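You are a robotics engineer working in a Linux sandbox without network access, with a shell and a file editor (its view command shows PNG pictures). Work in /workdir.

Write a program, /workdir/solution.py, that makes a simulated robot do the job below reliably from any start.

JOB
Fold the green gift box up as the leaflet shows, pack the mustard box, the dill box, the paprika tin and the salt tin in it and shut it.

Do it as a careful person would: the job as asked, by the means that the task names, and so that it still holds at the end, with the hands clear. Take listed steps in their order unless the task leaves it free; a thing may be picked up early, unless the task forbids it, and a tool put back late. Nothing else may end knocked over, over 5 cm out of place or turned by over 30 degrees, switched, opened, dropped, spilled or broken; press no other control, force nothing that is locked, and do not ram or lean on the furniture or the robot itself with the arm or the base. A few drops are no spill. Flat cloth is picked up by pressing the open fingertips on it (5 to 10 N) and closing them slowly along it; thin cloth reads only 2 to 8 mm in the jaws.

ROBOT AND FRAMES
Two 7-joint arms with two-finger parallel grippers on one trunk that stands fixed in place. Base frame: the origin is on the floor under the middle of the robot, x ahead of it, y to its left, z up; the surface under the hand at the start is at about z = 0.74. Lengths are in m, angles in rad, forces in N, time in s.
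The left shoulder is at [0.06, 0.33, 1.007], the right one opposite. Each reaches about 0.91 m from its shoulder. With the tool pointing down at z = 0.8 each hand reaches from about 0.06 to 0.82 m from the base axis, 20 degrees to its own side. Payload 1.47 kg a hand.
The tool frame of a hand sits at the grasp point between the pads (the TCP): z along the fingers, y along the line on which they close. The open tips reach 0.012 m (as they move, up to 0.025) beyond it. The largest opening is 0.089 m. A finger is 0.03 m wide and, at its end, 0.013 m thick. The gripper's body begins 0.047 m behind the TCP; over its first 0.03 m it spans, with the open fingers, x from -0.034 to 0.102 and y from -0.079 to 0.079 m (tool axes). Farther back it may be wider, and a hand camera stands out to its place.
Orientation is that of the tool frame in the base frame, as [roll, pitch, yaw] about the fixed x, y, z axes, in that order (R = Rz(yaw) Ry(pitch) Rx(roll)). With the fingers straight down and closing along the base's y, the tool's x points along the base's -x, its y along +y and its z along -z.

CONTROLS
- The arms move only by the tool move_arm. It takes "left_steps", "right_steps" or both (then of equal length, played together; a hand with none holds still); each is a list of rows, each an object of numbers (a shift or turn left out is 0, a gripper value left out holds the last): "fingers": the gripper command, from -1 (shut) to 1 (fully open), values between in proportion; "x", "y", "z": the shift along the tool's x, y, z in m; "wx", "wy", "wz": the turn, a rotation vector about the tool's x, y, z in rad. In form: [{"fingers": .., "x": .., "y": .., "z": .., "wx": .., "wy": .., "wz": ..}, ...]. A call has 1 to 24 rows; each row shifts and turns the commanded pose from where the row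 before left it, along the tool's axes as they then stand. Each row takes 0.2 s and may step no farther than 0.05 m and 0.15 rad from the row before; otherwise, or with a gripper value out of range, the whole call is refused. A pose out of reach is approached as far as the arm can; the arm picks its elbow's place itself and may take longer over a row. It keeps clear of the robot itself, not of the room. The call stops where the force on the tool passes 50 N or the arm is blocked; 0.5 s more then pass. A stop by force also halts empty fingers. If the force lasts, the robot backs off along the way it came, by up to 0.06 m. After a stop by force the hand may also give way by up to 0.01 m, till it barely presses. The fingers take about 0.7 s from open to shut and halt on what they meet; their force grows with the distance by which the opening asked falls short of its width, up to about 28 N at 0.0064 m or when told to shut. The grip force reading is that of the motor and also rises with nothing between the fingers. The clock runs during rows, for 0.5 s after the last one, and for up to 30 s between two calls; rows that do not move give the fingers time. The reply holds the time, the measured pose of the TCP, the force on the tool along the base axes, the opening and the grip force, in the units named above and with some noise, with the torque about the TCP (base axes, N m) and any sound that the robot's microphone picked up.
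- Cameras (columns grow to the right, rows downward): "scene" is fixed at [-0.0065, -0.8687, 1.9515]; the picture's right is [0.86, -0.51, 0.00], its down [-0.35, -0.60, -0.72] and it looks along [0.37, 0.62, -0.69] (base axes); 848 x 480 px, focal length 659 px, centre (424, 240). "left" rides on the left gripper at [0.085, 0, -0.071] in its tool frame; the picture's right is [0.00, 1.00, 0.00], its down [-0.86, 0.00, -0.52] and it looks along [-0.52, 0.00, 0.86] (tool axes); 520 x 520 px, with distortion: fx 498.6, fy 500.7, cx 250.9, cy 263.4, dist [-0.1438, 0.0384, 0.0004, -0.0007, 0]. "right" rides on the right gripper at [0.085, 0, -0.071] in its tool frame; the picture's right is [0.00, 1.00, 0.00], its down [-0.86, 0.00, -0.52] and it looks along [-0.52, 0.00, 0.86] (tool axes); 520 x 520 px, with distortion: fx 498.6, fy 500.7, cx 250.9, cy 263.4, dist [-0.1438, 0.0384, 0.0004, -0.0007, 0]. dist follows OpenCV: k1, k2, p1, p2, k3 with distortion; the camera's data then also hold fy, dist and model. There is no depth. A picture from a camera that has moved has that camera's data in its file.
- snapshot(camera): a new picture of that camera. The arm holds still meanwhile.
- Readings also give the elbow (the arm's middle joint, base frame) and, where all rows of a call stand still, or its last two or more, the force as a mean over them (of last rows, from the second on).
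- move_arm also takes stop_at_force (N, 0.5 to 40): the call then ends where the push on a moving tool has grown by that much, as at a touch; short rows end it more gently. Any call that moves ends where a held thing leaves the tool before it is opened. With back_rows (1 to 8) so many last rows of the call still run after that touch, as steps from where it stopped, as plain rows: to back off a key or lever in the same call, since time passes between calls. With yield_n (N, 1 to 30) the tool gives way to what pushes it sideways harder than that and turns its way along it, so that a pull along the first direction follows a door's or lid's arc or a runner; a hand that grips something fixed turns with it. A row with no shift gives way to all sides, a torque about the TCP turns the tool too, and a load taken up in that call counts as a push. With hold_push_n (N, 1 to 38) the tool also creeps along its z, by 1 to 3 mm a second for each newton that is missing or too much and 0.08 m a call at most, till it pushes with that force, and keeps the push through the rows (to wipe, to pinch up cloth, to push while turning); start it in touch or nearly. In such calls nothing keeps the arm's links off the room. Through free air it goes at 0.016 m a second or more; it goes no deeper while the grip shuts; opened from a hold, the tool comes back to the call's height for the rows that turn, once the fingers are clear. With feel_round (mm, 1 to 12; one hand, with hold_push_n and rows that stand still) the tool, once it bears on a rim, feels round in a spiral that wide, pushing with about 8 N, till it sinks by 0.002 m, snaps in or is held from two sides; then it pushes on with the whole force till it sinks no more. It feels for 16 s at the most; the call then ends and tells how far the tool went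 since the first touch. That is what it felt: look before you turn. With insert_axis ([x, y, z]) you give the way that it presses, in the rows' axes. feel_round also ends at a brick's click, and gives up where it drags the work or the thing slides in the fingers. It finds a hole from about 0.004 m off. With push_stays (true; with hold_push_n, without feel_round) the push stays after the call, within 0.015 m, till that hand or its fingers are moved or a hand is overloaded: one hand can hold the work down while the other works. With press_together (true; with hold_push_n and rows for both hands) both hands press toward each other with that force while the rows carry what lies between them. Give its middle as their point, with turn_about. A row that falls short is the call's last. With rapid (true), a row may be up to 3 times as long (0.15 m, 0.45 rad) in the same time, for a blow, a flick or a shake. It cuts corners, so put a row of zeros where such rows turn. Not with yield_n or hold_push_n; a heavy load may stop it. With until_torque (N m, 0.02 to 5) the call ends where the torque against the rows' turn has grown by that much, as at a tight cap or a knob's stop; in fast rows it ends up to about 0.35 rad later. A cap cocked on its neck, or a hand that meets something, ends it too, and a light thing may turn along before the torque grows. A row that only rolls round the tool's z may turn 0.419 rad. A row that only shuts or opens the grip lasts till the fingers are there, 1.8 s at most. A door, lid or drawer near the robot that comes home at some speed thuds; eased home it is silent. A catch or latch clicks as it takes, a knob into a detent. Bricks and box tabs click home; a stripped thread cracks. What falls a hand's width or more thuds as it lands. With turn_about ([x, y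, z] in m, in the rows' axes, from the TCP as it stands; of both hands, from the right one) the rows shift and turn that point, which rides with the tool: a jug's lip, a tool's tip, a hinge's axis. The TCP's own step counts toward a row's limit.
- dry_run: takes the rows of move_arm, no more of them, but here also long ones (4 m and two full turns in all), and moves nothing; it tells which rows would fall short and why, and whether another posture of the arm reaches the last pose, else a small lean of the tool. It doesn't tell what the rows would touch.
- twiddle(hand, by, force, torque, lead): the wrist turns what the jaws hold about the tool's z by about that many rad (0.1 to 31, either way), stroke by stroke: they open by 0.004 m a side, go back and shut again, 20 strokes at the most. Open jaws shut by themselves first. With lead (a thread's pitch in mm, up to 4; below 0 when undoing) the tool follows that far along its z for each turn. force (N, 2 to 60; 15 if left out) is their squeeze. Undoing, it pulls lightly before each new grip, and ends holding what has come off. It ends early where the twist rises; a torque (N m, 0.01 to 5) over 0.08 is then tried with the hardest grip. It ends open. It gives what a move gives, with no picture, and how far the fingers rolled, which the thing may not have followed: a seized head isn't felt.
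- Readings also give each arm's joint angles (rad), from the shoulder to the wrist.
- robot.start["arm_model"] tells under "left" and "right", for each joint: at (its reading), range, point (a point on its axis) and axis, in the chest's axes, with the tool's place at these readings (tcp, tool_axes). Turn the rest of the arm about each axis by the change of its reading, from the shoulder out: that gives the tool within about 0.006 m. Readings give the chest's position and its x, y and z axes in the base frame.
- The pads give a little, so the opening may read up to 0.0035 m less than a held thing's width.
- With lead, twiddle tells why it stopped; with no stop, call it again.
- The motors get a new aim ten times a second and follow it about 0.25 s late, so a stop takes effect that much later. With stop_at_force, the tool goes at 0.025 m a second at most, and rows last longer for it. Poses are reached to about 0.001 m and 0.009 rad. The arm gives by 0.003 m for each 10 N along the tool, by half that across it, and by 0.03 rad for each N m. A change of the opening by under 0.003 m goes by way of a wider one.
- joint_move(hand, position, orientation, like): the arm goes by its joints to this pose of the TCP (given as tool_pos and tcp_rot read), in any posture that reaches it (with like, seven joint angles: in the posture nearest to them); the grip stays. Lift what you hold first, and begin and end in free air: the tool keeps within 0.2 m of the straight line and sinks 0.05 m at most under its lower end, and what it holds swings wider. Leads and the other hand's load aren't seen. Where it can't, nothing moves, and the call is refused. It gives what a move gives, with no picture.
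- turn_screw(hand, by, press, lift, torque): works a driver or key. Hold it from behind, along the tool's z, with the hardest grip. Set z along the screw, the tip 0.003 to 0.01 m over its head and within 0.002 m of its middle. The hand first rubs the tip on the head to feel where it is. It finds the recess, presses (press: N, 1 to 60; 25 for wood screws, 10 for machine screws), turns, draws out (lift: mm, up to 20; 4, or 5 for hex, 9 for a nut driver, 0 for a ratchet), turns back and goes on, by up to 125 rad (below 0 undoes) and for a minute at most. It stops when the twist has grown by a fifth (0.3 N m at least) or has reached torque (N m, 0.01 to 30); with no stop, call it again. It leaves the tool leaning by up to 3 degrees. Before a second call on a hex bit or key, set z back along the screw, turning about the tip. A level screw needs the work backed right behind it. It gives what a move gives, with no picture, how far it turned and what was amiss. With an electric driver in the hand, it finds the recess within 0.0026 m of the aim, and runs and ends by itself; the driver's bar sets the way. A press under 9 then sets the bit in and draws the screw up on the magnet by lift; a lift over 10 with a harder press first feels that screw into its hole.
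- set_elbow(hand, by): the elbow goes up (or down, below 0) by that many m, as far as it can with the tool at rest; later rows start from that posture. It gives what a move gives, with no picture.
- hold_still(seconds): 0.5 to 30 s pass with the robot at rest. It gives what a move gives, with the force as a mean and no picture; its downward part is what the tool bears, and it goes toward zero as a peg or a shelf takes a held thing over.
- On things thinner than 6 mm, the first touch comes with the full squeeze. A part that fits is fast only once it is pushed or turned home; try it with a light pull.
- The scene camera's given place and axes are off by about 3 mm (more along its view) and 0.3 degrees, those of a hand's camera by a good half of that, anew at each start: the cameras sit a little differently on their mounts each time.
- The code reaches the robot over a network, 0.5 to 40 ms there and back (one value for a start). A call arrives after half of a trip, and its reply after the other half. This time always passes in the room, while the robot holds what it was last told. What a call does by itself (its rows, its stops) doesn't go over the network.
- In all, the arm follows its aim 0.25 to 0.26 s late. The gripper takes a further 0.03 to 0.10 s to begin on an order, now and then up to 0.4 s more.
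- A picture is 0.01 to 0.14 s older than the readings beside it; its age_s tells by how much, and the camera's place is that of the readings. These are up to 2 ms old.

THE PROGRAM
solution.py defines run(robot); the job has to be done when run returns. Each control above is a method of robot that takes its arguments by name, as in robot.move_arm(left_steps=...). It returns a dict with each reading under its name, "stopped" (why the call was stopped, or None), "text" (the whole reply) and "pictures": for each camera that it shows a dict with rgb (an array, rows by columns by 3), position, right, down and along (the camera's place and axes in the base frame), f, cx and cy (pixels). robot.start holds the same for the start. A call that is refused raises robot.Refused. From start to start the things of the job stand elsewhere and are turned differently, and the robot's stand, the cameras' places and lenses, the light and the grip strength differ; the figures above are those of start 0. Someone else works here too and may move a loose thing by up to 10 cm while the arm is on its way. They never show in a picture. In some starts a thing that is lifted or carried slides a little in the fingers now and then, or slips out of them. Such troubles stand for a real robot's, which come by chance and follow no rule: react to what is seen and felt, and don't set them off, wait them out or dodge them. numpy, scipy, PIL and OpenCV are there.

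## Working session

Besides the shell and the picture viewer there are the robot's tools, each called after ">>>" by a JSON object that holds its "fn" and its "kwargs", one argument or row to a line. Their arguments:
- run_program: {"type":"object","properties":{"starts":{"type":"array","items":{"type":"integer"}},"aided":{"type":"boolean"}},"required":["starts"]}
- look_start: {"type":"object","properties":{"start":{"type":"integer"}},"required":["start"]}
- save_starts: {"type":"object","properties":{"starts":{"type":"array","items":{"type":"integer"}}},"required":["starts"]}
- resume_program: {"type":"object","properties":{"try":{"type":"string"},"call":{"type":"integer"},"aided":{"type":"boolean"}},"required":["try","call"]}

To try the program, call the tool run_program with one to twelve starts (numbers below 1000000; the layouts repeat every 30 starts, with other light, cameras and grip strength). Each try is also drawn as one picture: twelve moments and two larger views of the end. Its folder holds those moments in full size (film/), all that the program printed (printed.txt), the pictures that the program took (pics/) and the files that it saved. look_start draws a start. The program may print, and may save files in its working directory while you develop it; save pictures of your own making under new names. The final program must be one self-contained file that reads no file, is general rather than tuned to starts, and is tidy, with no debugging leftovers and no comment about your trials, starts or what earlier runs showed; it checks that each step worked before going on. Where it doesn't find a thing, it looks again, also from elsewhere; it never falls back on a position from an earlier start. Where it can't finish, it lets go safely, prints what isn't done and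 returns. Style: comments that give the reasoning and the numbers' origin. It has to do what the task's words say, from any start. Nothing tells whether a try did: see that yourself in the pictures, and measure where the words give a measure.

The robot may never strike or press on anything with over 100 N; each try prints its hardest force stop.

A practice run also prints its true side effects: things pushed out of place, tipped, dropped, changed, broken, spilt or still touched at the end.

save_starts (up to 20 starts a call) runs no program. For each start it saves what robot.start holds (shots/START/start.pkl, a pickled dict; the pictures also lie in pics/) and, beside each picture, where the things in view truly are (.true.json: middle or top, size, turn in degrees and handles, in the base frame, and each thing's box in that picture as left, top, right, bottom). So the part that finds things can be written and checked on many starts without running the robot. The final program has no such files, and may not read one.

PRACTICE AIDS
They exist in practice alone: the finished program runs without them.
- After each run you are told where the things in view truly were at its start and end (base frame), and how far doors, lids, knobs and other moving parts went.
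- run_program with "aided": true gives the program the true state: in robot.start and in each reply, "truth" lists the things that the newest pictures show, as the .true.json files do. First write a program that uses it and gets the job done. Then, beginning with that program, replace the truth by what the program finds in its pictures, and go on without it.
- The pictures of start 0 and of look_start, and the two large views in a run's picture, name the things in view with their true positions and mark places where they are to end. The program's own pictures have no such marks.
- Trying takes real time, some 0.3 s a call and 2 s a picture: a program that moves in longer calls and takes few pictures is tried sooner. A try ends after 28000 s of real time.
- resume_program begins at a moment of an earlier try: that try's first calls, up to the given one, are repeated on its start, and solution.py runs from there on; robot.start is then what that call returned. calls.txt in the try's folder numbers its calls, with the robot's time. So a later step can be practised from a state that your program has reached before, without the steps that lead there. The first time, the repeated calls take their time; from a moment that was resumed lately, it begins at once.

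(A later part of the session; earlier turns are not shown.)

>>> {"fn": "run_program", "kwargs": {
  "starts": [16,17,18,19,20,21,22,23],
  "aided": true
}}

```text
start 16: the program ran to its end; ended at 751 s after 416 calls; force stops 1, the hardest at 50 N; side effects: none; picture: runs/063_start16/film.png
truly, at the start (base frame, m): green gift box middle [0.526, 0.138, 0.741], turned 35.0 degrees; mustard box middle [0.627, -0.094, 0.753], turned -41.0 degrees; green gift box inside top [0.524, 0.141, 0.743], turned 35.0 degrees; dill box middle [0.66, -0.232, 0.753], turned -41.0 degrees; paprika tin middle [0.713, -0.178, 0.753], turned -50.0 degrees; salt tin middle [0.574, -0.148, 0.753], turned -50.0 degrees; green gift box left back ear middle [0.379, 0.138, 0.741], turned to 0.0 degrees (shut 90.0, open 0.0); green gift box back wall middle [0.476, 0.209, 0.741], turned to -0.0 degrees (shut 90.0, open 0.0); green gift box left outer wall middle [0.421, 0.063, 0.741], turned to -0.0 degrees (shut 90.0, open 0.0); green gift box left lid wing middle [0.337, 0.216, 0.741], turned to -0.0 degrees (shut 90.0, open 0.0); green gift box lid middle [0.426, 0.279, 0.741], turned to -0.0 degrees (shut 90.0, open 0.0); green gift box left wall top middle [0.393, 0.044, 0.741], turned to -0.0 degrees (shut 90.0, open 0.0); green gift box left inner wall middle [0.366, 0.024, 0.741], turned to -0.0 degrees (shut 90.0, open 0.0); green gift box left front ear middle [0.478, -0.001, 0.741], turned to -0.0 degrees (shut 90.0, open 0.0); green gift box front wall middle [0.576, 0.067, 0.741], turned to 0.0 degrees (shut 90.0, open 0.0); green gift box right back ear middle [0.574, 0.277, 0.741], turned to 0.0 degrees (shut 90.0, open 0.0)
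truly, at the end (base frame, m): green gift box middle [0.491, 0.139, 0.741], turned -91.0 degrees; green gift box left wall top middle [0.493, 0.234, 0.803], turned to 79.8 degrees (shut 90.0, open 0.0); green gift box left outer wall middle [0.493, 0.237, 0.772], turned to 89.6 degrees (shut 90.0, open 0.0); green gift box left inner wall middle [0.493, 0.23, 0.774], turned to 99.4 degrees (shut 90.0, open 0.0); green gift box left lid wing middle [0.493, 0.221, 0.779], turned to 103.1 degrees (shut 90.0, open 0.0); green gift box lid middle [0.491, 0.139, 0.801], turned to 90.3 degrees (shut 90.0, open 0.0); green gift box front wall middle [0.434, 0.14, 0.772], turned to 89.1 degrees (shut 90.0, open 0.0); green gift box tuck flap middle [0.437, 0.14, 0.772], turned to 89.3 degrees (shut 90.0, open 0.0); green gift box back wall middle [0.547, 0.138, 0.772], turned to 91.3 degrees (shut 90.0, open 0.0)
truly, parts that move: green gift box left back ear turns from 90 (shut) to 0 (open) degrees: 0 at the start, -78.2 to 154.1 on the way, 89.5 at the end; green gift box back wall turns from 90 (shut) to 0 (open) degrees: -0 at the start, -0 to 162.3 on the way, 91.3 at the end; green gift box left outer wall turns from 90 (shut) to 0 (open) degrees: -0 at the start, -1.7 to 90.4 on the way, 89.6 at the end; green gift box left lid wing turns from 90 (shut) to 0 (open) degrees: -0 at the start, -0 to 172 on the way, 103.1 at the end; green gift box lid turns from 90 (shut) to 0 (open) degrees: -0 at the start, -72.9 to 90.3 on the way, 90.3 at the end; green gift box left wall top turns from 90 (shut) to 0 (open) degrees: -0 at the start, -0 to 99.3 on the way, 79.8 at the end; green gift box left inner wall turns from 90 (shut) to 0 (open) degrees: -0 at the start,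 -0 to 109.9 on the way, 99.4 at the end; green gift box left front ear turns from 90 (shut) to 0 (open) degrees: -0 at the start, -41.9 to 153.9 on the way, 89.5 at the end
The box is folded, packed and shut.

start 17: the program ran to its end; ended at 807 s after 445 calls; force stops 1, the hardest at 50 N; side effects: none; picture: runs/063_start17/film.png
truly, at the start (base frame, m): green gift box middle [0.551, 0.143, 0.741], turned -107.0 degrees; mustard box middle [0.567, -0.27, 0.753], turned -16.0 degrees; green gift box inside top [0.554, 0.142, 0.743], turned -107.0 degrees; dill box middle [0.657, -0.38, 0.753], turned -16.0 degrees; paprika tin middle [0.681, -0.308, 0.753], turned -25.0 degrees; salt tin middle [0.543, -0.342, 0.753], turned -25.0 degrees; green gift box right front ear middle [0.434, 0.054, 0.741], turned to -0.0 degrees (shut 90.0, open 0.0); green gift box front wall middle [0.468, 0.169, 0.741], turned to 0.0 degrees (shut 90.0, open 0.0); green gift box right outer wall middle [0.513, 0.02, 0.741], turned to -0.0 degrees (shut 90.0, open 0.0); green gift box right wall top middle [0.503, -0.013, 0.741], turned to 0.0 degrees (shut 90.0, open 0.0); green gift box right inner wall middle [0.493, -0.044, 0.741], turned to 0.0 degrees (shut 90.0, open 0.0); green gift box right back ear middle [0.597, 0.003, 0.741], turned to 0.0 degrees (shut 90.0, open 0.0); green gift box back wall middle [0.634, 0.118, 0.741], turned to -0.0 degrees (shut 90.0, open 0.0); green gift box left front ear middle [0.504, 0.283, 0.741], turned to -0.0 degrees (shut 90.0, open 0.0); green gift box left outer wall middle [0.588, 0.267, 0.741], turned to -0.0 degrees (shut 90.0, open 0.0); green gift box right lid wing middle [0.684, -0.012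, 0.741], turned to 0.0 degrees (shut 90.0, open 0.0)
truly, at the end (base frame, m): green gift box middle [0.526, 0.14, 0.741], turned -91.0 degrees; green gift box left wall top middle [0.528, 0.235, 0.803], turned to 82.7 degrees (shut 90.0, open 0.0); green gift box left front ear middle [0.495, 0.236, 0.772], turned to 89.5 degrees (shut 90.0, open 0.0); green gift box left outer wall middle [0.528, 0.239, 0.772], turned to 89.6 degrees (shut 90.0, open 0.0); green gift box left inner wall middle [0.528, 0.232, 0.773], turned to 96.6 degrees (shut 90.0, open 0.0); green gift box left lid wing middle [0.528, 0.222, 0.778], turned to 103.1 degrees (shut 90.0, open 0.0); seasoning tray middle [0.612, -0.325, 0.746], turned -19.0 degrees; green gift box lid middle [0.526, 0.14, 0.8], turned to 91.2 degrees (shut 90.0, open 0.0); green gift box front wall middle [0.468, 0.141, 0.772], turned to 86.7 degrees (shut 90.0, open 0.0); green gift box tuck flap middle [0.472, 0.141, 0.771], turned to 88.4 degrees (shut 90.0, open 0.0); red napkin middle [0.616, -0.696, 0.762]
truly, parts that move: green gift box right front ear turns from 90 (shut) to 0 (open) degrees: -0 at the start, -39.5 to 154 on the way, 89.5 at the end; green gift box front wall turns from 90 (shut) to 0 (open) degrees: 0 at the start, 0 to 150.9 on the way, 86.7 at the end; green gift box right outer wall turns from 90 (shut) to 0 (open) degrees: -0 at the start, -0 to 90.4 on the way, 89.6 at the end; green gift box right wall top turns from 90 (shut) to 0 (open) degrees: 0 at the start, 0 to 99.1 on the way, 83 at the end; green gift box right inner wall turns from 90 (shut) to 0 (open) degrees: 0 at the start, 0 to 110.4 on the way, 96.3 at the end; green gift box right back ear turns from 90 (shut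) to 0 (open) degrees: 0 at the start, -78.8 to 152.1 on the way, 89.5 at the end; green gift box back wall turns from 90 (shut) to 0 (open) degrees: -0 at the start, -0 to 162.9 on the way, 91.3 at the end; green gift box left front ear turns from 90 (shut) to 0 (open) degrees: -0 at the start, -39.5 to 152.3 on the way, 89.5 at the end
The box is folded, packed and shut.

start 18: the program ran to its end; ended at 789 s after 436 calls; force stops 0; side effects: none; picture: runs/063_start18/film.png
truly, at the start (base frame, m): green gift box middle [0.587, 0.082, 0.741], turned -92.0 degrees; mustard box middle [0.62, -0.382, 0.753], turned 16.0 degrees; green gift box inside top [0.591, 0.082, 0.743], turned -92.0 degrees; dill box middle [0.754, -0.429, 0.753], turned 16.0 degrees; paprika tin middle [0.737, -0.355, 0.753], turned 7.0 degrees; salt tin middle [0.637, -0.456, 0.753], turned 7.0 degrees; green gift box right front ear middle [0.498, -0.035, 0.741], turned to -0.0 degrees (shut 90.0, open 0.0); green gift box front wall middle [0.5, 0.085, 0.741], turned to -0.0 degrees (shut 90.0, open 0.0); green gift box right outer wall middle [0.583, -0.046, 0.741], turned to -0.0 degrees (shut 90.0, open 0.0); seasoning tray middle [0.687, -0.405, 0.746], turned 13.0 degrees; green gift box right wall top middle [0.582, -0.08, 0.741], turned to 0.0 degrees (shut 90.0, open 0.0); green gift box right inner wall middle [0.581, -0.114, 0.741], turned to 0.0 degrees (shut 90.0, open 0.0); green gift box left front ear middle [0.505, 0.205, 0.741], turned to -0.0 degrees (shut 90.0, open 0.0); green gift box right back ear middle [0.669, -0.04, 0.741], turned to 0.0 degrees (shut 90.0, open 0.0); green gift box back wall middle [0.674, 0.08, 0.741],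 turned to -0.0 degrees (shut 90.0, open 0.0); green gift box left outer wall middle [0.591, 0.211, 0.741], turned to -0.0 degrees (shut 90.0, open 0.0)
truly, at the end (base frame, m): green gift box middle [0.577, 0.122, 0.741], turned -98.0 degrees; green gift box left wall top middle [0.591, 0.216, 0.803], turned to 82.5 degrees (shut 90.0, open 0.0); green gift box left front ear middle [0.559, 0.22, 0.771], turned to 89.5 degrees (shut 90.0, open 0.0); green gift box left outer wall middle [0.591, 0.219, 0.772], turned to 89.6 degrees (shut 90.0, open 0.0); green gift box left lid wing middle [0.588, 0.203, 0.781], turned to 103.1 degrees (shut 90.0, open 0.0); green gift box left inner wall middle [0.59, 0.212, 0.773], turned to 96.7 degrees (shut 90.0, open 0.0); seasoning tray middle [0.687, -0.406, 0.746], turned 13.0 degrees; green gift box tuck flap middle [0.524, 0.129, 0.776], turned to 90.9 degrees (shut 90.0, open 0.0); green gift box front wall middle [0.521, 0.13, 0.772], turned to 89.1 degrees (shut 90.0, open 0.0); green gift box lid middle [0.578, 0.122, 0.803], turned to 88.7 degrees (shut 90.0, open 0.0)
truly, parts that move: green gift box right front ear turns from 90 (shut) to 0 (open) degrees: -0 at the start, -46.2 to 153.3 on the way, 89.5 at the end; green gift box front wall turns from 90 (shut) to 0 (open) degrees: -0 at the start, -0 to 151.4 on the way, 89.1 at the end; green gift box right outer wall turns from 90 (shut) to 0 (open) degrees: -0 at the start, -0 to 90.4 on the way, 89.6 at the end; green gift box right wall top turns from 90 (shut) to 0 (open) degrees: 0 at the start, -0.1 to 99.3 on the way, 84.5 at the end; green gift box right inner wall turns from 90 (shut) to 0 (open) degrees: 0 at the start, -0.1 to 108.2 on the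 way, 94.8 at the end; green gift box left front ear turns from 90 (shut) to 0 (open) degrees: -0 at the start, -46.2 to 152.5 on the way, 89.5 at the end; green gift box right back ear turns from 90 (shut) to 0 (open) degrees: 0 at the start, -77.8 to 151.8 on the way, 89.5 at the end; green gift box back wall turns from 90 (shut) to 0 (open) degrees: -0 at the start, -0 to 162.2 on the way, 91.3 at the end
The box is folded, packed and shut.

start 19: the program ran to its end; ended at 782 s after 441 calls; force stops 0; side effects: none; picture: runs/063_start19/film.png
truly, at the start (base frame, m): green gift box middle [0.498, 0.256, 0.741], turned -104.0 degrees; mustard box middle [0.616, -0.198, 0.753], turned -45.0 degrees; green gift box inside top [0.502, 0.255, 0.743], turned -104.0 degrees; dill box middle [0.639, -0.338, 0.753], turned -45.0 degrees; paprika tin middle [0.696, -0.288, 0.753], turned -54.0 degrees; salt tin middle [0.559, -0.249, 0.753], turned -54.0 degrees; green gift box right outer wall middle [0.467, 0.131, 0.741], turned to -0.0 degrees (shut 90.0, open 0.0); green gift box right front ear middle [0.386, 0.161, 0.741], turned to -0.0 degrees (shut 90.0, open 0.0); green gift box front wall middle [0.414, 0.277, 0.741], turned to 0.0 degrees (shut 90.0, open 0.0); green gift box right wall top middle [0.458, 0.098, 0.741], turned to 0.0 degrees (shut 90.0, open 0.0); green gift box right back ear middle [0.552, 0.119, 0.741], turned to 0.0 degrees (shut 90.0, open 0.0); green gift box back wall middle [0.583, 0.235, 0.741], turned to -0.0 degrees (shut 90.0, open 0.0); green gift box right inner wall middle [0.45, 0.066, 0.741], turned to 0.0 degrees (shut 90.0, open 0.0); seasoning tray middle [0.628, -0.268, 0.746], turned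 -48.0 degrees; green gift box left outer wall middle [0.53, 0.381, 0.741], turned to -0.0 degrees (shut 90.0, open 0.0); green gift box left front ear middle [0.444, 0.393, 0.741], turned to -0.0 degrees (shut 90.0, open 0.0)
truly, at the end (base frame, m): green gift box middle [0.482, 0.142, 0.741], turned -92.0 degrees; green gift box left wall top middle [0.485, 0.237, 0.803], turned to 83.8 degrees (shut 90.0, open 0.0); green gift box left outer wall middle [0.485, 0.241, 0.772], turned to 89.6 degrees (shut 90.0, open 0.0); green gift box left inner wall middle [0.485, 0.233, 0.773], turned to 95.5 degrees (shut 90.0, open 0.0); green gift box left lid wing middle [0.485, 0.224, 0.779], turned to 103.0 degrees (shut 90.0, open 0.0); green gift box lid middle [0.482, 0.142, 0.801], turned to 90.0 degrees (shut 90.0, open 0.0); green gift box tuck flap middle [0.428, 0.144, 0.773], turned to 89.6 degrees (shut 90.0, open 0.0); green gift box front wall middle [0.425, 0.144, 0.772], turned to 89.1 degrees (shut 90.0, open 0.0); red napkin middle [0.566, -0.696, 0.762]; seasoning tray middle [0.628, -0.268, 0.746], turned -48.0 degrees; green gift box back wall middle [0.537, 0.14, 0.772], turned to 91.3 degrees (shut 90.0, open 0.0)
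truly, parts that move: green gift box right outer wall turns from 90 (shut) to 0 (open) degrees: -0 at the start, -0 to 90.4 on the way, 89.6 at the end; green gift box right front ear turns from 90 (shut) to 0 (open) degrees: -0 at the start, -54.5 to 155.3 on the way, 89.5 at the end; green gift box front wall turns from 90 (shut) to 0 (open) degrees: 0 at the start, 0 to 153.2 on the way, 89.1 at the end; green gift box right wall top turns from 90 (shut) to 0 (open) degrees: 0 at the start, 0 to 99.3 on the way, 80.4 at the end; green gift box right back ear turns from 90 (shut) to 0 (open) degrees: 0 at the start, -76.9 to 153.8 on the way, 89.5 at the end; green gift box back wall turns from 90 (shut) to 0 (open) degrees: -0 at the start, -0 to 161.9 on the way, 91.3 at the end; green gift box right inner wall turns from 90 (shut) to 0 (open) degrees: 0 at the start, 0 to 110.4 on the way, 98.8 at the end; green gift box left outer wall turns from 90 (shut) to 0 (open) degrees: -0 at the start, -2.8 to 90.4 on the way, 89.6 at the end
The box is folded, packed and shut.

start 20: the program ran to its end; ended at 747 s after 424 calls; force stops 1, the hardest at 50 N; side effects: none; picture: runs/063_start20/film.png
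truly, at the start (base frame, m): green gift box middle [0.603, 0.13, 0.741], turned -89.0 degrees; mustard box middle [0.643, -0.224, 0.753], turned -13.0 degrees; green gift box inside top [0.607, 0.13, 0.743], turned -89.0 degrees; dill box middle [0.738, -0.329, 0.753], turned -13.0 degrees; paprika tin middle [0.759, -0.256, 0.753], turned -22.0 degrees; salt tin middle [0.623, -0.297, 0.753], turned -22.0 degrees; green gift box front wall middle [0.516, 0.128, 0.741], turned to 0.0 degrees (shut 90.0, open 0.0); green gift box left front ear middle [0.515, 0.248, 0.741], turned to -0.0 degrees (shut 90.0, open 0.0); green gift box right front ear middle [0.519, 0.008, 0.741], turned to -0.0 degrees (shut 90.0, open 0.0); green gift box left outer wall middle [0.601, 0.259, 0.741], turned to -0.0 degrees (shut 90.0, open 0.0); green gift box right outer wall middle [0.605, 0.001, 0.741], turned to -0.0 degrees (shut 90.0, open 0.0); green gift box left wall top middle [0.6, 0.292, 0.741], turned to 0.0 degrees (shut 90.0, open 0.0); green gift box right wall top middle [0.606, -0.033, 0.741], turned to 0.0 degrees (shut 90.0, open 0.0); green gift box left inner wall middle [0.6, 0.326, 0.741], turned to 0.0 degrees (shut 90.0, open 0.0); green gift box back wall middle [0.69, 0.131, 0.741], turned to -0.0 degrees (shut 90.0, open 0.0); green gift box right inner wall middle [0.606, -0.067, 0.741], turned to 0.0 degrees (shut 90.0, open 0.0)
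truly, at the end (base frame, m): green gift box middle [0.52, 0.14, 0.741], turned -91.0 degrees; green gift box left wall top middle [0.521, 0.235, 0.803], turned to 86.1 degrees (shut 90.0, open 0.0); green gift box left front ear middle [0.488, 0.235, 0.772], turned to 89.5 degrees (shut 90.0, open 0.0); green gift box left outer wall middle [0.521, 0.238, 0.772], turned to 89.6 degrees (shut 90.0, open 0.0); green gift box left inner wall middle [0.521, 0.231, 0.773], turned to 93.2 degrees (shut 90.0, open 0.0); green gift box left lid wing middle [0.521, 0.222, 0.779], turned to 102.9 degrees (shut 90.0, open 0.0); green gift box lid middle [0.52, 0.14, 0.8], turned to 90.9 degrees (shut 90.0, open 0.0); green gift box front wall middle [0.462, 0.14, 0.772], turned to 87.0 degrees (shut 90.0, open 0.0); green gift box tuck flap middle [0.466, 0.14, 0.771], turned to 88.6 degrees (shut 90.0, open 0.0); green gift box back wall middle [0.576, 0.139, 0.772], turned to 91.3 degrees (shut 90.0, open 0.0)
truly, parts that move: green gift box front wall turns from 90 (shut) to 0 (open) degrees: 0 at the start, 0 to 148.8 on the way, 87 at the end; green gift box left front ear turns from 90 (shut) to 0 (open) degrees: -0 at the start, -35.8 to 150.6 on the way, 89.5 at the end; green gift box right front ear turns from 90 (shut) to 0 (open) degrees: -0 at the start, -35.8 to 154.9 on the way, 89.5 at the end; green gift box left outer wall turns from 90 (shut) to 0 (open) degrees: -0 at the start, -1.8 to 90.4 on the way, 89.6 at the end; green gift box right outer wall turns from 90 (shut) to 0 (open) degrees: -0 at the start, -0 to 90.4 on the way, 89.6 at the end; green gift box left wall top turns from 90 (shut) to 0 (open) degrees: 0 at the start, -0.1 to 99.2 on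 the way, 86.1 at the end; green gift box right wall top turns from 90 (shut) to 0 (open) degrees: 0 at the start, -0.1 to 98.1 on the way, 84.5 at the end; green gift box left inner wall turns from 90 (shut) to 0 (open) degrees: 0 at the start, -0.1 to 109.6 on the way, 93.2 at the end
The box is folded, packed and shut.

start 21: the program ran to its end; ended at 719 s after 396 calls; force stops 1, the hardest at 50 N; side effects: none; picture: runs/063_start21/film.png
truly, at the start (base frame, m): green gift box middle [0.582, 0.114, 0.741], turned -74.0 degrees; mustard box middle [0.679, -0.301, 0.753], turned -16.0 degrees; green gift box inside top [0.586, 0.115, 0.743], turned -74.0 degrees; dill box middle [0.768, -0.412, 0.753], turned -16.0 degrees; paprika tin middle [0.792, -0.34, 0.753], turned -25.0 degrees; salt tin middle [0.654, -0.373, 0.753], turned -25.0 degrees; green gift box front wall middle [0.498, 0.089, 0.741], turned to 0.0 degrees (shut 90.0, open 0.0); green gift box right front ear middle [0.533, -0.026, 0.741], turned to -0.0 degrees (shut 90.0, open 0.0); green gift box left front ear middle [0.466, 0.205, 0.741], turned to -0.0 degrees (shut 90.0, open 0.0); green gift box right outer wall middle [0.618, -0.01, 0.741], turned to -0.0 degrees (shut 90.0, open 0.0); green gift box right wall top middle [0.628, -0.043, 0.741], turned to 0.0 degrees (shut 90.0, open 0.0); green gift box left outer wall middle [0.545, 0.237, 0.741], turned to -0.0 degrees (shut 90.0, open 0.0); green gift box right inner wall middle [0.637, -0.075, 0.741], turned to 0.0 degrees (shut 90.0, open 0.0); green gift box left wall top middle [0.536, 0.27, 0.741], turned to 0.0 degrees (shut 90.0, open 0.0)
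truly, at the end (base frame, m): green gift box middle [0.529, 0.142, 0.741], turned -93.0 degrees; green gift box left wall top middle [0.533, 0.237, 0.803], turned to 81.6 degrees (shut 90.0, open 0.0); green gift box left front ear middle [0.5, 0.239, 0.772], turned to 89.5 degrees (shut 90.0, open 0.0); green gift box left outer wall middle [0.533, 0.241, 0.772], turned to 89.6 degrees (shut 90.0, open 0.0); green gift box left inner wall middle [0.533, 0.234, 0.774], turned to 97.6 degrees (shut 90.0, open 0.0); green gift box left lid wing middle [0.532, 0.224, 0.78], turned to 103.1 degrees (shut 90.0, open 0.0); green gift box tuck flap middle [0.474, 0.145, 0.774], turned to 90.2 degrees (shut 90.0, open 0.0); green gift box front wall middle [0.47, 0.145, 0.772], turned to 86.6 degrees (shut 90.0, open 0.0); green gift box lid middle [0.529, 0.142, 0.802], turned to 89.2 degrees (shut 90.0, open 0.0)
truly, parts that move: green gift box front wall turns from 90 (shut) to 0 (open) degrees: 0 at the start, 0 to 148.3 on the way, 86.6 at the end; green gift box right front ear turns from 90 (shut) to 0 (open) degrees: -0 at the start, -33.8 to 150.6 on the way, 89.5 at the end; green gift box left front ear turns from 90 (shut) to 0 (open) degrees: -0 at the start, -33.8 to 155.4 on the way, 89.5 at the end; green gift box right outer wall turns from 90 (shut) to 0 (open) degrees: -0 at the start, -0 to 90.4 on the way, 89.6 at the end; green gift box right wall top turns from 90 (shut) to 0 (open) degrees: 0 at the start, -0.1 to 99.2 on the way, 86 at the end; green gift box left outer wall turns from 90 (shut) to 0 (open) degrees: -0 at the start, -1.7 to 90.4 on the way, 89.6 at the end; green gift box right inner wall turns from 90 (shut) to 0 (open) degrees: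 0 at the start, 0 to 98.8 on the way, 93.3 at the end; green gift box left wall top turns from 90 (shut) to 0 (open) degrees: 0 at the start, 0 to 99.2 on the way, 81.6 at the end
The box is folded, packed and shut.

start 22: the program ran to its end; ended at 844 s after 453 calls; force stops 1, the hardest at 50 N; side effects: none; picture: runs/063_start22/film.png
truly, at the start (base frame, m): green gift box middle [0.54, 0.17, 0.741], turned -72.0 degrees; mustard box middle [0.541, -0.169, 0.753], turned 20.0 degrees; green gift box inside top [0.544, 0.171, 0.743], turned -72.0 degrees; dill box middle [0.677, -0.208, 0.753], turned 20.0 degrees; paprika tin middle [0.656, -0.135, 0.753], turned 11.0 degrees; salt tin middle [0.562, -0.242, 0.753], turned 11.0 degrees; green gift box front wall middle [0.458, 0.143, 0.741], turned to 0.0 degrees (shut 90.0, open 0.0); green gift box left front ear middle [0.421, 0.257, 0.741], turned to -0.0 degrees (shut 90.0, open 0.0); green gift box right front ear middle [0.496, 0.03, 0.741], turned to -0.0 degrees (shut 90.0, open 0.0); green gift box left outer wall middle [0.5, 0.293, 0.741], turned to -0.0 degrees (shut 90.0, open 0.0); green gift box left wall top middle [0.489, 0.325, 0.741], turned to 0.0 degrees (shut 90.0, open 0.0); green gift box right outer wall middle [0.58, 0.047, 0.741], turned to -0.0 degrees (shut 90.0, open 0.0); green gift box back wall middle [0.623, 0.197, 0.741], turned to -0.0 degrees (shut 90.0, open 0.0); green gift box left inner wall middle [0.479, 0.357, 0.741], turned to 0.0 degrees (shut 90.0, open 0.0); green gift box right wall top middle [0.591, 0.015, 0.741], turned to 0.0 degrees (shut 90.0, open 0.0); green gift box left back ear middle [0.584, 0.311, 0.741],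 turned to 0.0 degrees (shut 90.0, open 0.0)
truly, at the end (base frame, m): green gift box middle [0.535, 0.137, 0.741], turned -90.0 degrees; dill box middle [0.536, 0.077, 0.752], turned 178.0 degrees; green gift box left wall top middle [0.535, 0.232, 0.803], turned to 82.1 degrees (shut 90.0, open 0.0); green gift box left lid wing middle [0.532, 0.219, 0.789], turned to 103.2 degrees (shut 90.0, open 0.0); green gift box left outer wall middle [0.535, 0.236, 0.772], turned to 89.6 degrees (shut 90.0, open 0.0); green gift box left inner wall middle [0.535, 0.229, 0.773], turned to 97.2 degrees (shut 90.0, open 0.0); green gift box tuck flap middle [0.482, 0.137, 0.792], turned to 98.3 degrees (shut 90.0, open 0.0); green gift box lid middle [0.536, 0.137, 0.811], turned to 80.1 degrees (shut 90.0, open 0.0); green gift box front wall middle [0.479, 0.137, 0.772], turned to 89.9 degrees (shut 90.0, open 0.0)
truly, parts that move: green gift box front wall turns from 90 (shut) to 0 (open) degrees: 0 at the start, 0 to 147.3 on the way, 89.9 at the end; green gift box left front ear turns from 90 (shut) to 0 (open) degrees: -0 at the start, -29.1 to 151.4 on the way, 89.5 at the end; green gift box right front ear turns from 90 (shut) to 0 (open) degrees: -0 at the start, -29.1 to 153.8 on the way, 89.5 at the end; green gift box left outer wall turns from 90 (shut) to 0 (open) degrees: -0 at the start, -1 to 90.4 on the way, 89.6 at the end; green gift box left wall top turns from 90 (shut) to 0 (open) degrees: 0 at the start, -0.1 to 99.1 on the way, 82.1 at the end; green gift box right outer wall turns from 90 (shut) to 0 (open) degrees: -0 at the start, -0 to 90.4 on the way, 89.6 at the end; green gift box back wall turns from 90 (shut) to 0 (open) degrees: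 -0 at the start, -0 to 162.2 on the way, 91.3 at the end; green gift box left inner wall turns from 90 (shut) to 0 (open) degrees: 0 at the start, -0.1 to 110.7 on the way, 97.2 at the end
Stopped, as it did not come out as it should. Not done: shut the lid.

start 23: the program ran to its end; ended at 805 s after 452 calls; force stops 0; side effects: none; picture: runs/063_start23/film.png
truly, at the start (base frame, m): green gift box middle [0.554, 0.26, 0.741], turned -87.0 degrees; mustard box middle [0.66, -0.277, 0.753], turned 76.0 degrees; green gift box inside top [0.558, 0.26, 0.743], turned -87.0 degrees; dill box middle [0.768, -0.184, 0.753], turned 76.0 degrees; paprika tin middle [0.695, -0.162, 0.753], turned 67.0 degrees; salt tin middle [0.733, -0.299, 0.753], turned 67.0 degrees; green gift box right front ear middle [0.476, 0.135, 0.741], turned to -0.0 degrees (shut 90.0, open 0.0); green gift box right outer wall middle [0.562, 0.131, 0.741], turned to -0.0 degrees (shut 90.0, open 0.0); green gift box right wall top middle [0.564, 0.097, 0.741], turned to 0.0 degrees (shut 90.0, open 0.0); green gift box front wall middle [0.467, 0.254, 0.741], turned to 0.0 degrees (shut 90.0, open 0.0); green gift box right inner wall middle [0.566, 0.064, 0.741], turned to 0.0 degrees (shut 90.0, open 0.0); green gift box right back ear middle [0.647, 0.145, 0.741], turned to 0.0 degrees (shut 90.0, open 0.0); green gift box back wall middle [0.641, 0.265, 0.741], turned to -0.0 degrees (shut 90.0, open 0.0); green gift box left front ear middle [0.461, 0.374, 0.741], turned to -0.0 degrees (shut 90.0, open 0.0); green gift box left outer wall middle [0.546, 0.388, 0.741], turned to -0.0 degrees (shut 90.0, open 0.0); green gift box right lid wing middle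 [0.733, 0.161, 0.741], turned to 0.0 degrees (shut 90.0, open 0.0)
truly, at the end (base frame, m): green gift box middle [0.528, 0.141, 0.741], turned -92.0 degrees; green gift box left wall top middle [0.531, 0.236, 0.803], turned to 84.2 degrees (shut 90.0, open 0.0); green gift box left front ear middle [0.498, 0.237, 0.772], turned to 89.5 degrees (shut 90.0, open 0.0); green gift box left outer wall middle [0.531, 0.239, 0.772], turned to 89.6 degrees (shut 90.0, open 0.0); green gift box left inner wall middle [0.531, 0.232, 0.773], turned to 95.1 degrees (shut 90.0, open 0.0); green gift box left lid wing middle [0.531, 0.223, 0.778], turned to 103.0 degrees (shut 90.0, open 0.0); green gift box front wall middle [0.47, 0.143, 0.772], turned to 86.8 degrees (shut 90.0, open 0.0); green gift box lid middle [0.528, 0.141, 0.8], turned to 91.1 degrees (shut 90.0, open 0.0); green gift box tuck flap middle [0.474, 0.143, 0.771], turned to 88.4 degrees (shut 90.0, open 0.0); red napkin middle [0.616, -0.646, 0.762]
truly, parts that move: green gift box right front ear turns from 90 (shut) to 0 (open) degrees: -0 at the start, -38.5 to 152.1 on the way, 89.5 at the end; green gift box right outer wall turns from 90 (shut) to 0 (open) degrees: -0 at the start, -0 to 90.4 on the way, 89.6 at the end; green gift box right wall top turns from 90 (shut) to 0 (open) degrees: 0 at the start, 0 to 99.1 on the way, 81.5 at the end; green gift box front wall turns from 90 (shut) to 0 (open) degrees: 0 at the start, 0 to 149.4 on the way, 86.8 at the end; green gift box right inner wall turns from 90 (shut) to 0 (open) degrees: 0 at the start, 0 to 110.1 on the way, 97.7 at the end; green gift box right back ear turns from 90 (shut) to 0 (open) degrees: 0 at the start, -76.8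 to 152.7 on the way, 89.5 at the end; green gift box back wall turns from 90 (shut) to 0 (open) degrees: -0 at the start, -0 to 161.9 on the way, 91.3 at the end; green gift box left front ear turns from 90 (shut) to 0 (open) degrees: -0 at the start, -38.5 to 151.2 on the way, 89.5 at the end
The box is folded, packed and shut.
```

```bash
cd /workdir; for d in runs/063_*; do echo $d; awk '/STEP pack the mustard/{f=1} f' $d/log.txt | grep -E "===|FAILED|GAVE|NOT|STOP" | cut -c1-110; done
```

```text
runs/063_start16
=== STAGED mustard box (0, -19, 0)
=== DONE False -33,-14,12,0,0
=== DONE True -32,4,12,1,0
=== STAGED paprika tin (0, -26, 0)
=== DONE True 33,-19,30,-55,0
runs/063_start17
=== STAGED dill box (0, -19, 0)
=== DONE False 35,-20,12,0,0
=== DONE True 34,-1,12,0,0
=== STAGED salt tin (0, -26, 0)
=== DONE False -33,-26,30,-56,0
=== DONE True -33,0,30,-40,0
runs/063_start18
=== STAGED mustard box (8, -15, 15)
=== DONE False -40,-15,12,15,0
=== DONE True -32,0,12,0,0
=== STAGED paprika tin (20, 0, 0)
=== DONE False 51,-1,30,29,0
=== DONE True 34,-1,30,-40,0
runs/063_start19
=== STAGED dill box (8, -15, -15)
=== DONE False 43,-11,12,-15,0
=== DONE True 33,5,12,1,0
=== STAGED salt tin (19, -12, 0)
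=== DONE False -52,-9,30,-56,0
=== DONE True -33,4,30,-1,0
runs/063_start20
=== STAGED mustard box (-13, -14, 0)
=== DONE False -21,-15,12,-1,0
=== DONE True -33,1,12,0,0
=== STAGED paprika tin (10, -25, 0)
=== DONE False 43,-26,30,-36,0
=== DONE True 33,-1,30,-20,0
runs/063_start21
=== STAGED mustard box (20, 0, 0)
=== DONE False -51,20,12,3,0
FAILED the mustard box cannot be got at
=== DONE False -51,20,12,3,0
FAILED the mustard box cannot be got at
=== DONE True -51,20,12,3,0
   STOP stopped in row 19 (right hand): the held thing left the tool; the commanded pose is now the measured
runs/063_start22
=== STAGED dill box (24, 0, 0)
=== DONE False 56,4,12,0,0
FAILED the dill box cannot be got at
=== DONE False 56,4,12,0,0
FAILED the dill box cannot be got at
=== DONE True 56,4,12,0,0
   STOP stopped in row 19 (left hand): the held thing left the tool; the commanded pose is now the measured 
   STOP stopped in row 19 (right hand): the held thing left the tool; the commanded pose is now the measured
runs/063_start23
=== STAGED dill box (14, -18, 0)
=== DONE False 47,-16,12,1,0
=== DONE True 31,0,12,1,0
=== STAGED paprika tin (0, 26, 0)
=== DONE True 32,28,30,52,0
=== STAGED salt tin (0, 26, 0)
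=== DONE True -34,29,30,70,0
```

```bash
cd /workdir; cat src/[a-f]_*.py > solution.py; mkdir -p dev/src_064; cp src/* dev/src_064/; cp solution.py dev/solution_064.py; python -m pyflakes solution.py 2>&1 | head; awk '{ if (length($0) > m) m = length($0) } END { print "longest", m, "lines", NR }' solution.py; diff dev/solution_052.py solution.py; grep -nE "open\(|pickle|truth|log\(|import os" solution.py
```

```text
python3.13: No module named pyflakes
longest 138 lines 2036
1559a1560,1561
>         self.wedged = False         # whether it may have fallen into the gap by the right wall
>         self.fished = False         # whether it has been set in its slot from there
1611,1612c1613,1614
<             for heading, tilt in itertools.product(headings, (0, -12, 12, -24, 24) if self.in_box else (0,)):
<                 pose = self.grip(vec(*place[:2], self.top), heading, lean, opening, tilt, depth - abs(tilt) / 4)
---
>             for heading, tilt in itertools.product(headings, (0, -12, 12) if self.in_box else (0,)):
>                 pose = self.grip(vec(*place[:2], self.top), heading, lean, opening, tilt, depth)
1669,1670c1671,1675
<             # A last look from close by, as the spice may have been moved meanwhile.
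<             seen = search_spice(scene.picture("right"), self.spice, self.top, thought, 25)
---
>             # A last look from close by, as the spice may have been moved meanwhile. The walls hide one that is in the box.
>             picture = scene.picture("right")
>             if self.in_box and box_moved(picture, self.box):
>                 raise Failed("the box is no longer where it was")
>             seen = thought if self.in_box else search_spice(picture, self.spice, self.top, thought, 25)
1692a1698,1699
>         if self.wedged:
>             return self.fish_out()
1708a1716,1717
>             else:       # the hand stops up to 40 mm after the slip
>                 self.wedged = self.spice.round and self.box.from_base(arms.tip("right"))[0] < HALF_U
1711a1721,1745
>     def fish_out(self):
>         """Takes a tin from the gap by the right wall to its slot. Its metal mirrors the card there, so it is felt for.
> 
>         Whether it stands on its edge or leans on its neighbour, its rim can be taken along the wall, 25 mm up.
>         Tipped on by 40 degrees, it falls flat when it is let go; the arm can only tip it towards the front."""
>         scene, arms, box, squeeze = self.scene, self.arms, self.box, self.spice.width - 9
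>         self.wedged = False
>         upright = box.pose((70, self.slot[1], 20), -UP, U, self.spice.width + 14)       # 3 mm off the wall
>         lifted = shifted(upright, 55 * UP)._replace(opening=squeeze)
>         turned, tipped = (box.pose((*self.slot[:2], 75), leaning(-V, angle), V, squeeze) for angle in (15, 40))
>         if scene.effort("right", [upright, lifted, turned, tipped]) == math.inf:
>             raise Failed(f"the {self.spice_name} cannot be got at")
>         scene.go("right", shifted(upright, 70 * UP))
>         scene.busy.add("right")
>         arms.move("right", [shifted(upright, 47 * UP)], 20)
>         arms.touch("right", upright, 4)
>         arms.grip("right", squeeze)
>         if not self.is_held():
>             raise Failed(f"the {self.spice_name} is not in the gap by the wall")
>         arms.move("right", [lifted, turned, tipped], 12, holding=True)
>         self.fished = arms.touch("right", shifted(tipped, -52 * UP))
>         arms.grip("right", self.spice.width + 9)
>         self.rise()
>         scene.spices.pop(self.spice_name, None)
> 
1734c1768
<         return self.in_box
---
>         return self.in_box or self.fished       # a tin that was fished out may lie with its label down
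575:        red, green, blue = cv2.split(np.log(self.rgb + 4))
```

>>> {"fn": "run_program", "kwargs": {
  "starts": [168,169,170,171,172,173,174,175,176,177,178,179]
}}

```text
start 168: the program ran to its end; ended at 130 s after 66 calls; force stops 1, the hardest at 50 N; side effects: none; picture: runs/064_start168/film.png
truly, at the start (base frame, m): green gift box middle [0.587, 0.082, 0.741], turned -92.0 degrees; mustard box middle [0.62, -0.382, 0.753], turned 16.0 degrees; green gift box inside top [0.591, 0.082, 0.743], turned -92.0 degrees; dill box middle [0.754, -0.429, 0.753], turned 16.0 degrees; paprika tin middle [0.737, -0.355, 0.753], turned 7.0 degrees; salt tin middle [0.637, -0.456, 0.753], turned 7.0 degrees; green gift box right front ear middle [0.498, -0.035, 0.741], turned to -0.0 degrees (shut 90.0, open 0.0); green gift box front wall middle [0.5, 0.085, 0.741], turned to -0.0 degrees (shut 90.0, open 0.0); green gift box right outer wall middle [0.583, -0.046, 0.741], turned to -0.0 degrees (shut 90.0, open 0.0); green gift box right wall top middle [0.582, -0.08, 0.741], turned to 0.0 degrees (shut 90.0, open 0.0); green gift box right inner wall middle [0.581, -0.114, 0.741], turned to 0.0 degrees (shut 90.0, open 0.0); green gift box left front ear middle [0.505, 0.205, 0.741], turned to -0.0 degrees (shut 90.0, open 0.0); green gift box right back ear middle [0.669, -0.04, 0.741], turned to 0.0 degrees (shut 90.0, open 0.0); green gift box back wall middle [0.674, 0.08, 0.741], turned to -0.0 degrees (shut 90.0, open 0.0); green gift box left outer wall middle [0.591, 0.211, 0.741], turned to -0.0 degrees (shut 90.0, open 0.0); green gift box left wall top middle [0.592, 0.245, 0.741], turned to 0.0 degrees (shut 90.0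, open 0.0)
truly, at the end (base frame, m): green gift box middle [0.589, 0.083, 0.742], turned -90.0 degrees; mustard box middle [0.62, -0.382, 0.753], turned 16.0 degrees; green gift box inside top [0.593, 0.083, 0.743], turned -90.0 degrees; dill box middle [0.754, -0.429, 0.753], turned 16.0 degrees; paprika tin middle [0.737, -0.355, 0.753], turned 7.0 degrees; salt tin middle [0.637, -0.456, 0.753], turned 7.0 degrees; green gift box left front ear middle [0.525, 0.202, 0.77], turned to -18.9 degrees (shut 90.0, open 0.0); green gift box left inner wall middle [0.591, 0.279, 0.742], turned to -0.1 degrees (shut 90.0, open 0.0); green gift box left wall top middle [0.591, 0.245, 0.742], turned to -0.1 degrees (shut 90.0, open 0.0); seasoning tray middle [0.687, -0.405, 0.746], turned 13.0 degrees; green gift box left outer wall middle [0.59, 0.212, 0.742], turned to 0.5 degrees (shut 90.0, open 0.0)
truly, parts that move: green gift box right front ear turns from 90 (shut) to 0 (open) degrees: -0 at the start, -38.7 to -0 on the way, -18.9 at the end; green gift box front wall turns from 90 (shut) to 0 (open) degrees: -0 at the start, -0 to 149.5 on the way, 88.4 at the end; green gift box right outer wall turns from 90 (shut) to 0 (open) degrees: -0 at the start, -0 to 0.4 on the way, 0.4 at the end; green gift box right wall top turns from 90 (shut) to 0 (open) degrees: 0 at the start, -0.1 to 0 on the way, -0.1 at the end; green gift box right inner wall turns from 90 (shut) to 0 (open) degrees: 0 at the start, -0.1 to 0 on the way, -0.1 at the end; green gift box left front ear turns from 90 (shut) to 0 (open) degrees: -0 at the start, -38.7 to -0 on the way, -18.9 at the end; green gift box right back ear turns from 90 (shut) to 0 (open) degrees: 0 at the start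, 0 to 0.5 on the way, 0.5 at the end; green gift box back wall turns from 90 (shut) to 0 (open) degrees: -0 at the start, -0 to 0.1 on the way, 0.1 at the end
Stopped, as there is no place on the table where the hands can do it. Not done: lift the back wall, crease the back wall, fold in the left ears, fold in the right ears, lift the right side wall, roll the right side wall over the ears, lift the left side wall, roll the left side wall over the ears, pack the mustard box, pack the dill box, pack the paprika tin, pack the salt tin, bend the lid's wings and tuck flap, shut the lid.

start 169: the program ran to its end; ended at 141 s after 79 calls; force stops 0; side effects: none; picture: runs/064_start169/film.png
truly, at the start (base frame, m): green gift box middle [0.498, 0.256, 0.741], turned -104.0 degrees; mustard box middle [0.616, -0.198, 0.753], turned -45.0 degrees; green gift box inside top [0.502, 0.255, 0.743], turned -104.0 degrees; dill box middle [0.639, -0.338, 0.753], turned -45.0 degrees; paprika tin middle [0.696, -0.288, 0.753], turned -54.0 degrees; salt tin middle [0.559, -0.249, 0.753], turned -54.0 degrees; green gift box right front ear middle [0.386, 0.161, 0.741], turned to -0.0 degrees (shut 90.0, open 0.0); green gift box right wall top middle [0.458, 0.098, 0.741], turned to 0.0 degrees (shut 90.0, open 0.0); green gift box right inner wall middle [0.45, 0.066, 0.741], turned to 0.0 degrees (shut 90.0, open 0.0); green gift box right outer wall middle [0.467, 0.131, 0.741], turned to -0.0 degrees (shut 90.0, open 0.0); green gift box front wall middle [0.414, 0.277, 0.741], turned to 0.0 degrees (shut 90.0, open 0.0); green gift box right back ear middle [0.552, 0.119, 0.741], turned to 0.0 degrees (shut 90.0, open 0.0); seasoning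 tray middle [0.628, -0.268, 0.746], turned -48.0 degrees; green gift box back wall middle [0.583, 0.235, 0.741], turned to -0.0 degrees (shut 90.0, open 0.0); green gift box right lid wing middle [0.639, 0.108, 0.741], turned to 0.0 degrees (shut 90.0, open 0.0); green gift box left front ear middle [0.444, 0.393, 0.741], turned to -0.0 degrees (shut 90.0, open 0.0)
truly, at the end (base frame, m): green gift box middle [0.501, 0.254, 0.742], turned -107.0 degrees; mustard box middle [0.616, -0.198, 0.753], turned -45.0 degrees; green gift box inside top [0.504, 0.253, 0.743], turned -107.0 degrees; dill box middle [0.639, -0.338, 0.753], turned -45.0 degrees; paprika tin middle [0.696, -0.288, 0.753], turned -54.0 degrees; salt tin middle [0.559, -0.249, 0.753], turned -54.0 degrees; green gift box left front ear middle [0.47, 0.387, 0.77], turned to -24.9 degrees (shut 90.0, open 0.0); green gift box front wall middle [0.446, 0.271, 0.772], turned to 88.4 degrees (shut 90.0, open 0.0); green gift box left outer wall middle [0.538, 0.378, 0.742], turned to 0.3 degrees (shut 90.0, open 0.0); green gift box left wall top middle [0.548, 0.41, 0.742], turned to -0.1 degrees (shut 90.0, open 0.0); green gift box left inner wall middle [0.558, 0.442, 0.742], turned to -0.1 degrees (shut 90.0, open 0.0); green gift box right front ear middle [0.401, 0.162, 0.77], turned to -24.9 degrees (shut 90.0, open 0.0); green gift box left back ear middle [0.618, 0.344, 0.742], turned to 0.0 degrees (shut 90.0, open 0.0); green gift box back wall middle [0.584, 0.229, 0.742], turned to 0.0 degrees (shut 90.0, open 0.0); red napkin middle [0.566, -0.696, 0.762]; seasoning tray middle [0.628, -0.268, 0.746], turned -48.0 degrees
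truly, parts that move: green gift box right front ear turns from 90 (shut) to 0 (open) degrees: -0 at the start, -49 to -0 on the way, -24.9 at the end; green gift box right wall top turns from 90 (shut) to 0 (open) degrees: 0 at the start, 0 to 0 on the way, -0 at the end; green gift box right inner wall turns from 90 (shut) to 0 (open) degrees: 0 at the start, 0 to 0 on the way, -0 at the end; green gift box right outer wall turns from 90 (shut) to 0 (open) degrees: -0 at the start, -0 to 0.1 on the way, 0 at the end; green gift box front wall turns from 90 (shut) to 0 (open) degrees: 0 at the start, 0 to 151.9 on the way, 88.4 at the end; green gift box right back ear turns from 90 (shut) to 0 (open) degrees: 0 at the start, 0 to 0.1 on the way, 0.1 at the end; green gift box back wall turns from 90 (shut) to 0 (open) degrees: -0 at the start, -0 to 0.2 on the way, 0 at the end; green gift box right lid wing turns from 90 (shut) to 0 (open) degrees: 0 at the start, 0 to 0 on the way, 0 at the end
Stopped, as neither hand can slide the box to its place. Not done: lift the back wall, crease the back wall, fold in the left ears, fold in the right ears, lift the right side wall, roll the right side wall over the ears, lift the left side wall, roll the left side wall over the ears, pack the mustard box, pack the dill box, pack the paprika tin, pack the salt tin, bend the lid's wings and tuck flap, shut the lid.

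start 170: the program ran to its end; ended at 704 s after 400 calls; force stops 1, the hardest at 50 N; side effects: none; picture: runs/064_start170/film.png
truly, at the start (base frame, m): green gift box middle [0.603, 0.13, 0.741], turned -89.0 degrees; mustard box middle [0.643, -0.224, 0.753], turned -13.0 degrees; green gift box inside top [0.607, 0.13, 0.743], turned -89.0 degrees; dill box middle [0.738, -0.329, 0.753], turned -13.0 degrees; paprika tin middle [0.759, -0.256, 0.753], turned -22.0 degrees; salt tin middle [0.623, -0.297, 0.753], turned -22.0 degrees; green gift box front wall middle [0.516, 0.128, 0.741], turned to 0.0 degrees (shut 90.0, open 0.0); green gift box left front ear middle [0.515, 0.248, 0.741], turned to -0.0 degrees (shut 90.0, open 0.0); green gift box right front ear middle [0.519, 0.008, 0.741], turned to -0.0 degrees (shut 90.0, open 0.0); green gift box left outer wall middle [0.601, 0.259, 0.741], turned to -0.0 degrees (shut 90.0, open 0.0); green gift box left wall top middle [0.6, 0.292, 0.741], turned to 0.0 degrees (shut 90.0, open 0.0); green gift box right outer wall middle [0.605, 0.001, 0.741], turned to -0.0 degrees (shut 90.0, open 0.0); green gift box left inner wall middle [0.6, 0.326, 0.741], turned to 0.0 degrees (shut 90.0, open 0.0); green gift box right wall top middle [0.606, -0.033, 0.741], turned to 0.0 degrees (shut 90.0, open 0.0); green gift box back wall middle [0.69, 0.131, 0.741], turned to -0.0 degrees (shut 90.0, open 0.0); green gift box right inner wall middle [0.606, -0.067, 0.741], turned to 0.0 degrees (shut 90.0, open 0.0)
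truly, at the end (base frame, m): green gift box middle [0.521, 0.141, 0.741], turned -91.0 degrees; green gift box left wall top middle [0.523, 0.237, 0.803], turned to 81.1 degrees (shut 90.0, open 0.0); green gift box left front ear middle [0.49, 0.237, 0.772], turned to 89.5 degrees (shut 90.0, open 0.0); green gift box left outer wall middle [0.523, 0.24, 0.772], turned to 89.6 degrees (shut 90.0, open 0.0); green gift box left inner wall middle [0.523, 0.233, 0.774], turned to 98.2 degrees (shut 90.0, open 0.0); green gift box left lid wing middle [0.523, 0.223, 0.779], turned to 103.0 degrees (shut 90.0, open 0.0); green gift box lid middle [0.521, 0.141, 0.801], turned to 90.3 degrees (shut 90.0, open 0.0); green gift box front wall middle [0.463, 0.143, 0.772], turned to 86.1 degrees (shut 90.0, open 0.0); green gift box tuck flap middle [0.467, 0.143, 0.772], turned to 89.1 degrees (shut 90.0, open 0.0); green gift box back wall middle [0.577, 0.14, 0.772], turned to 91.3 degrees (shut 90.0, open 0.0)
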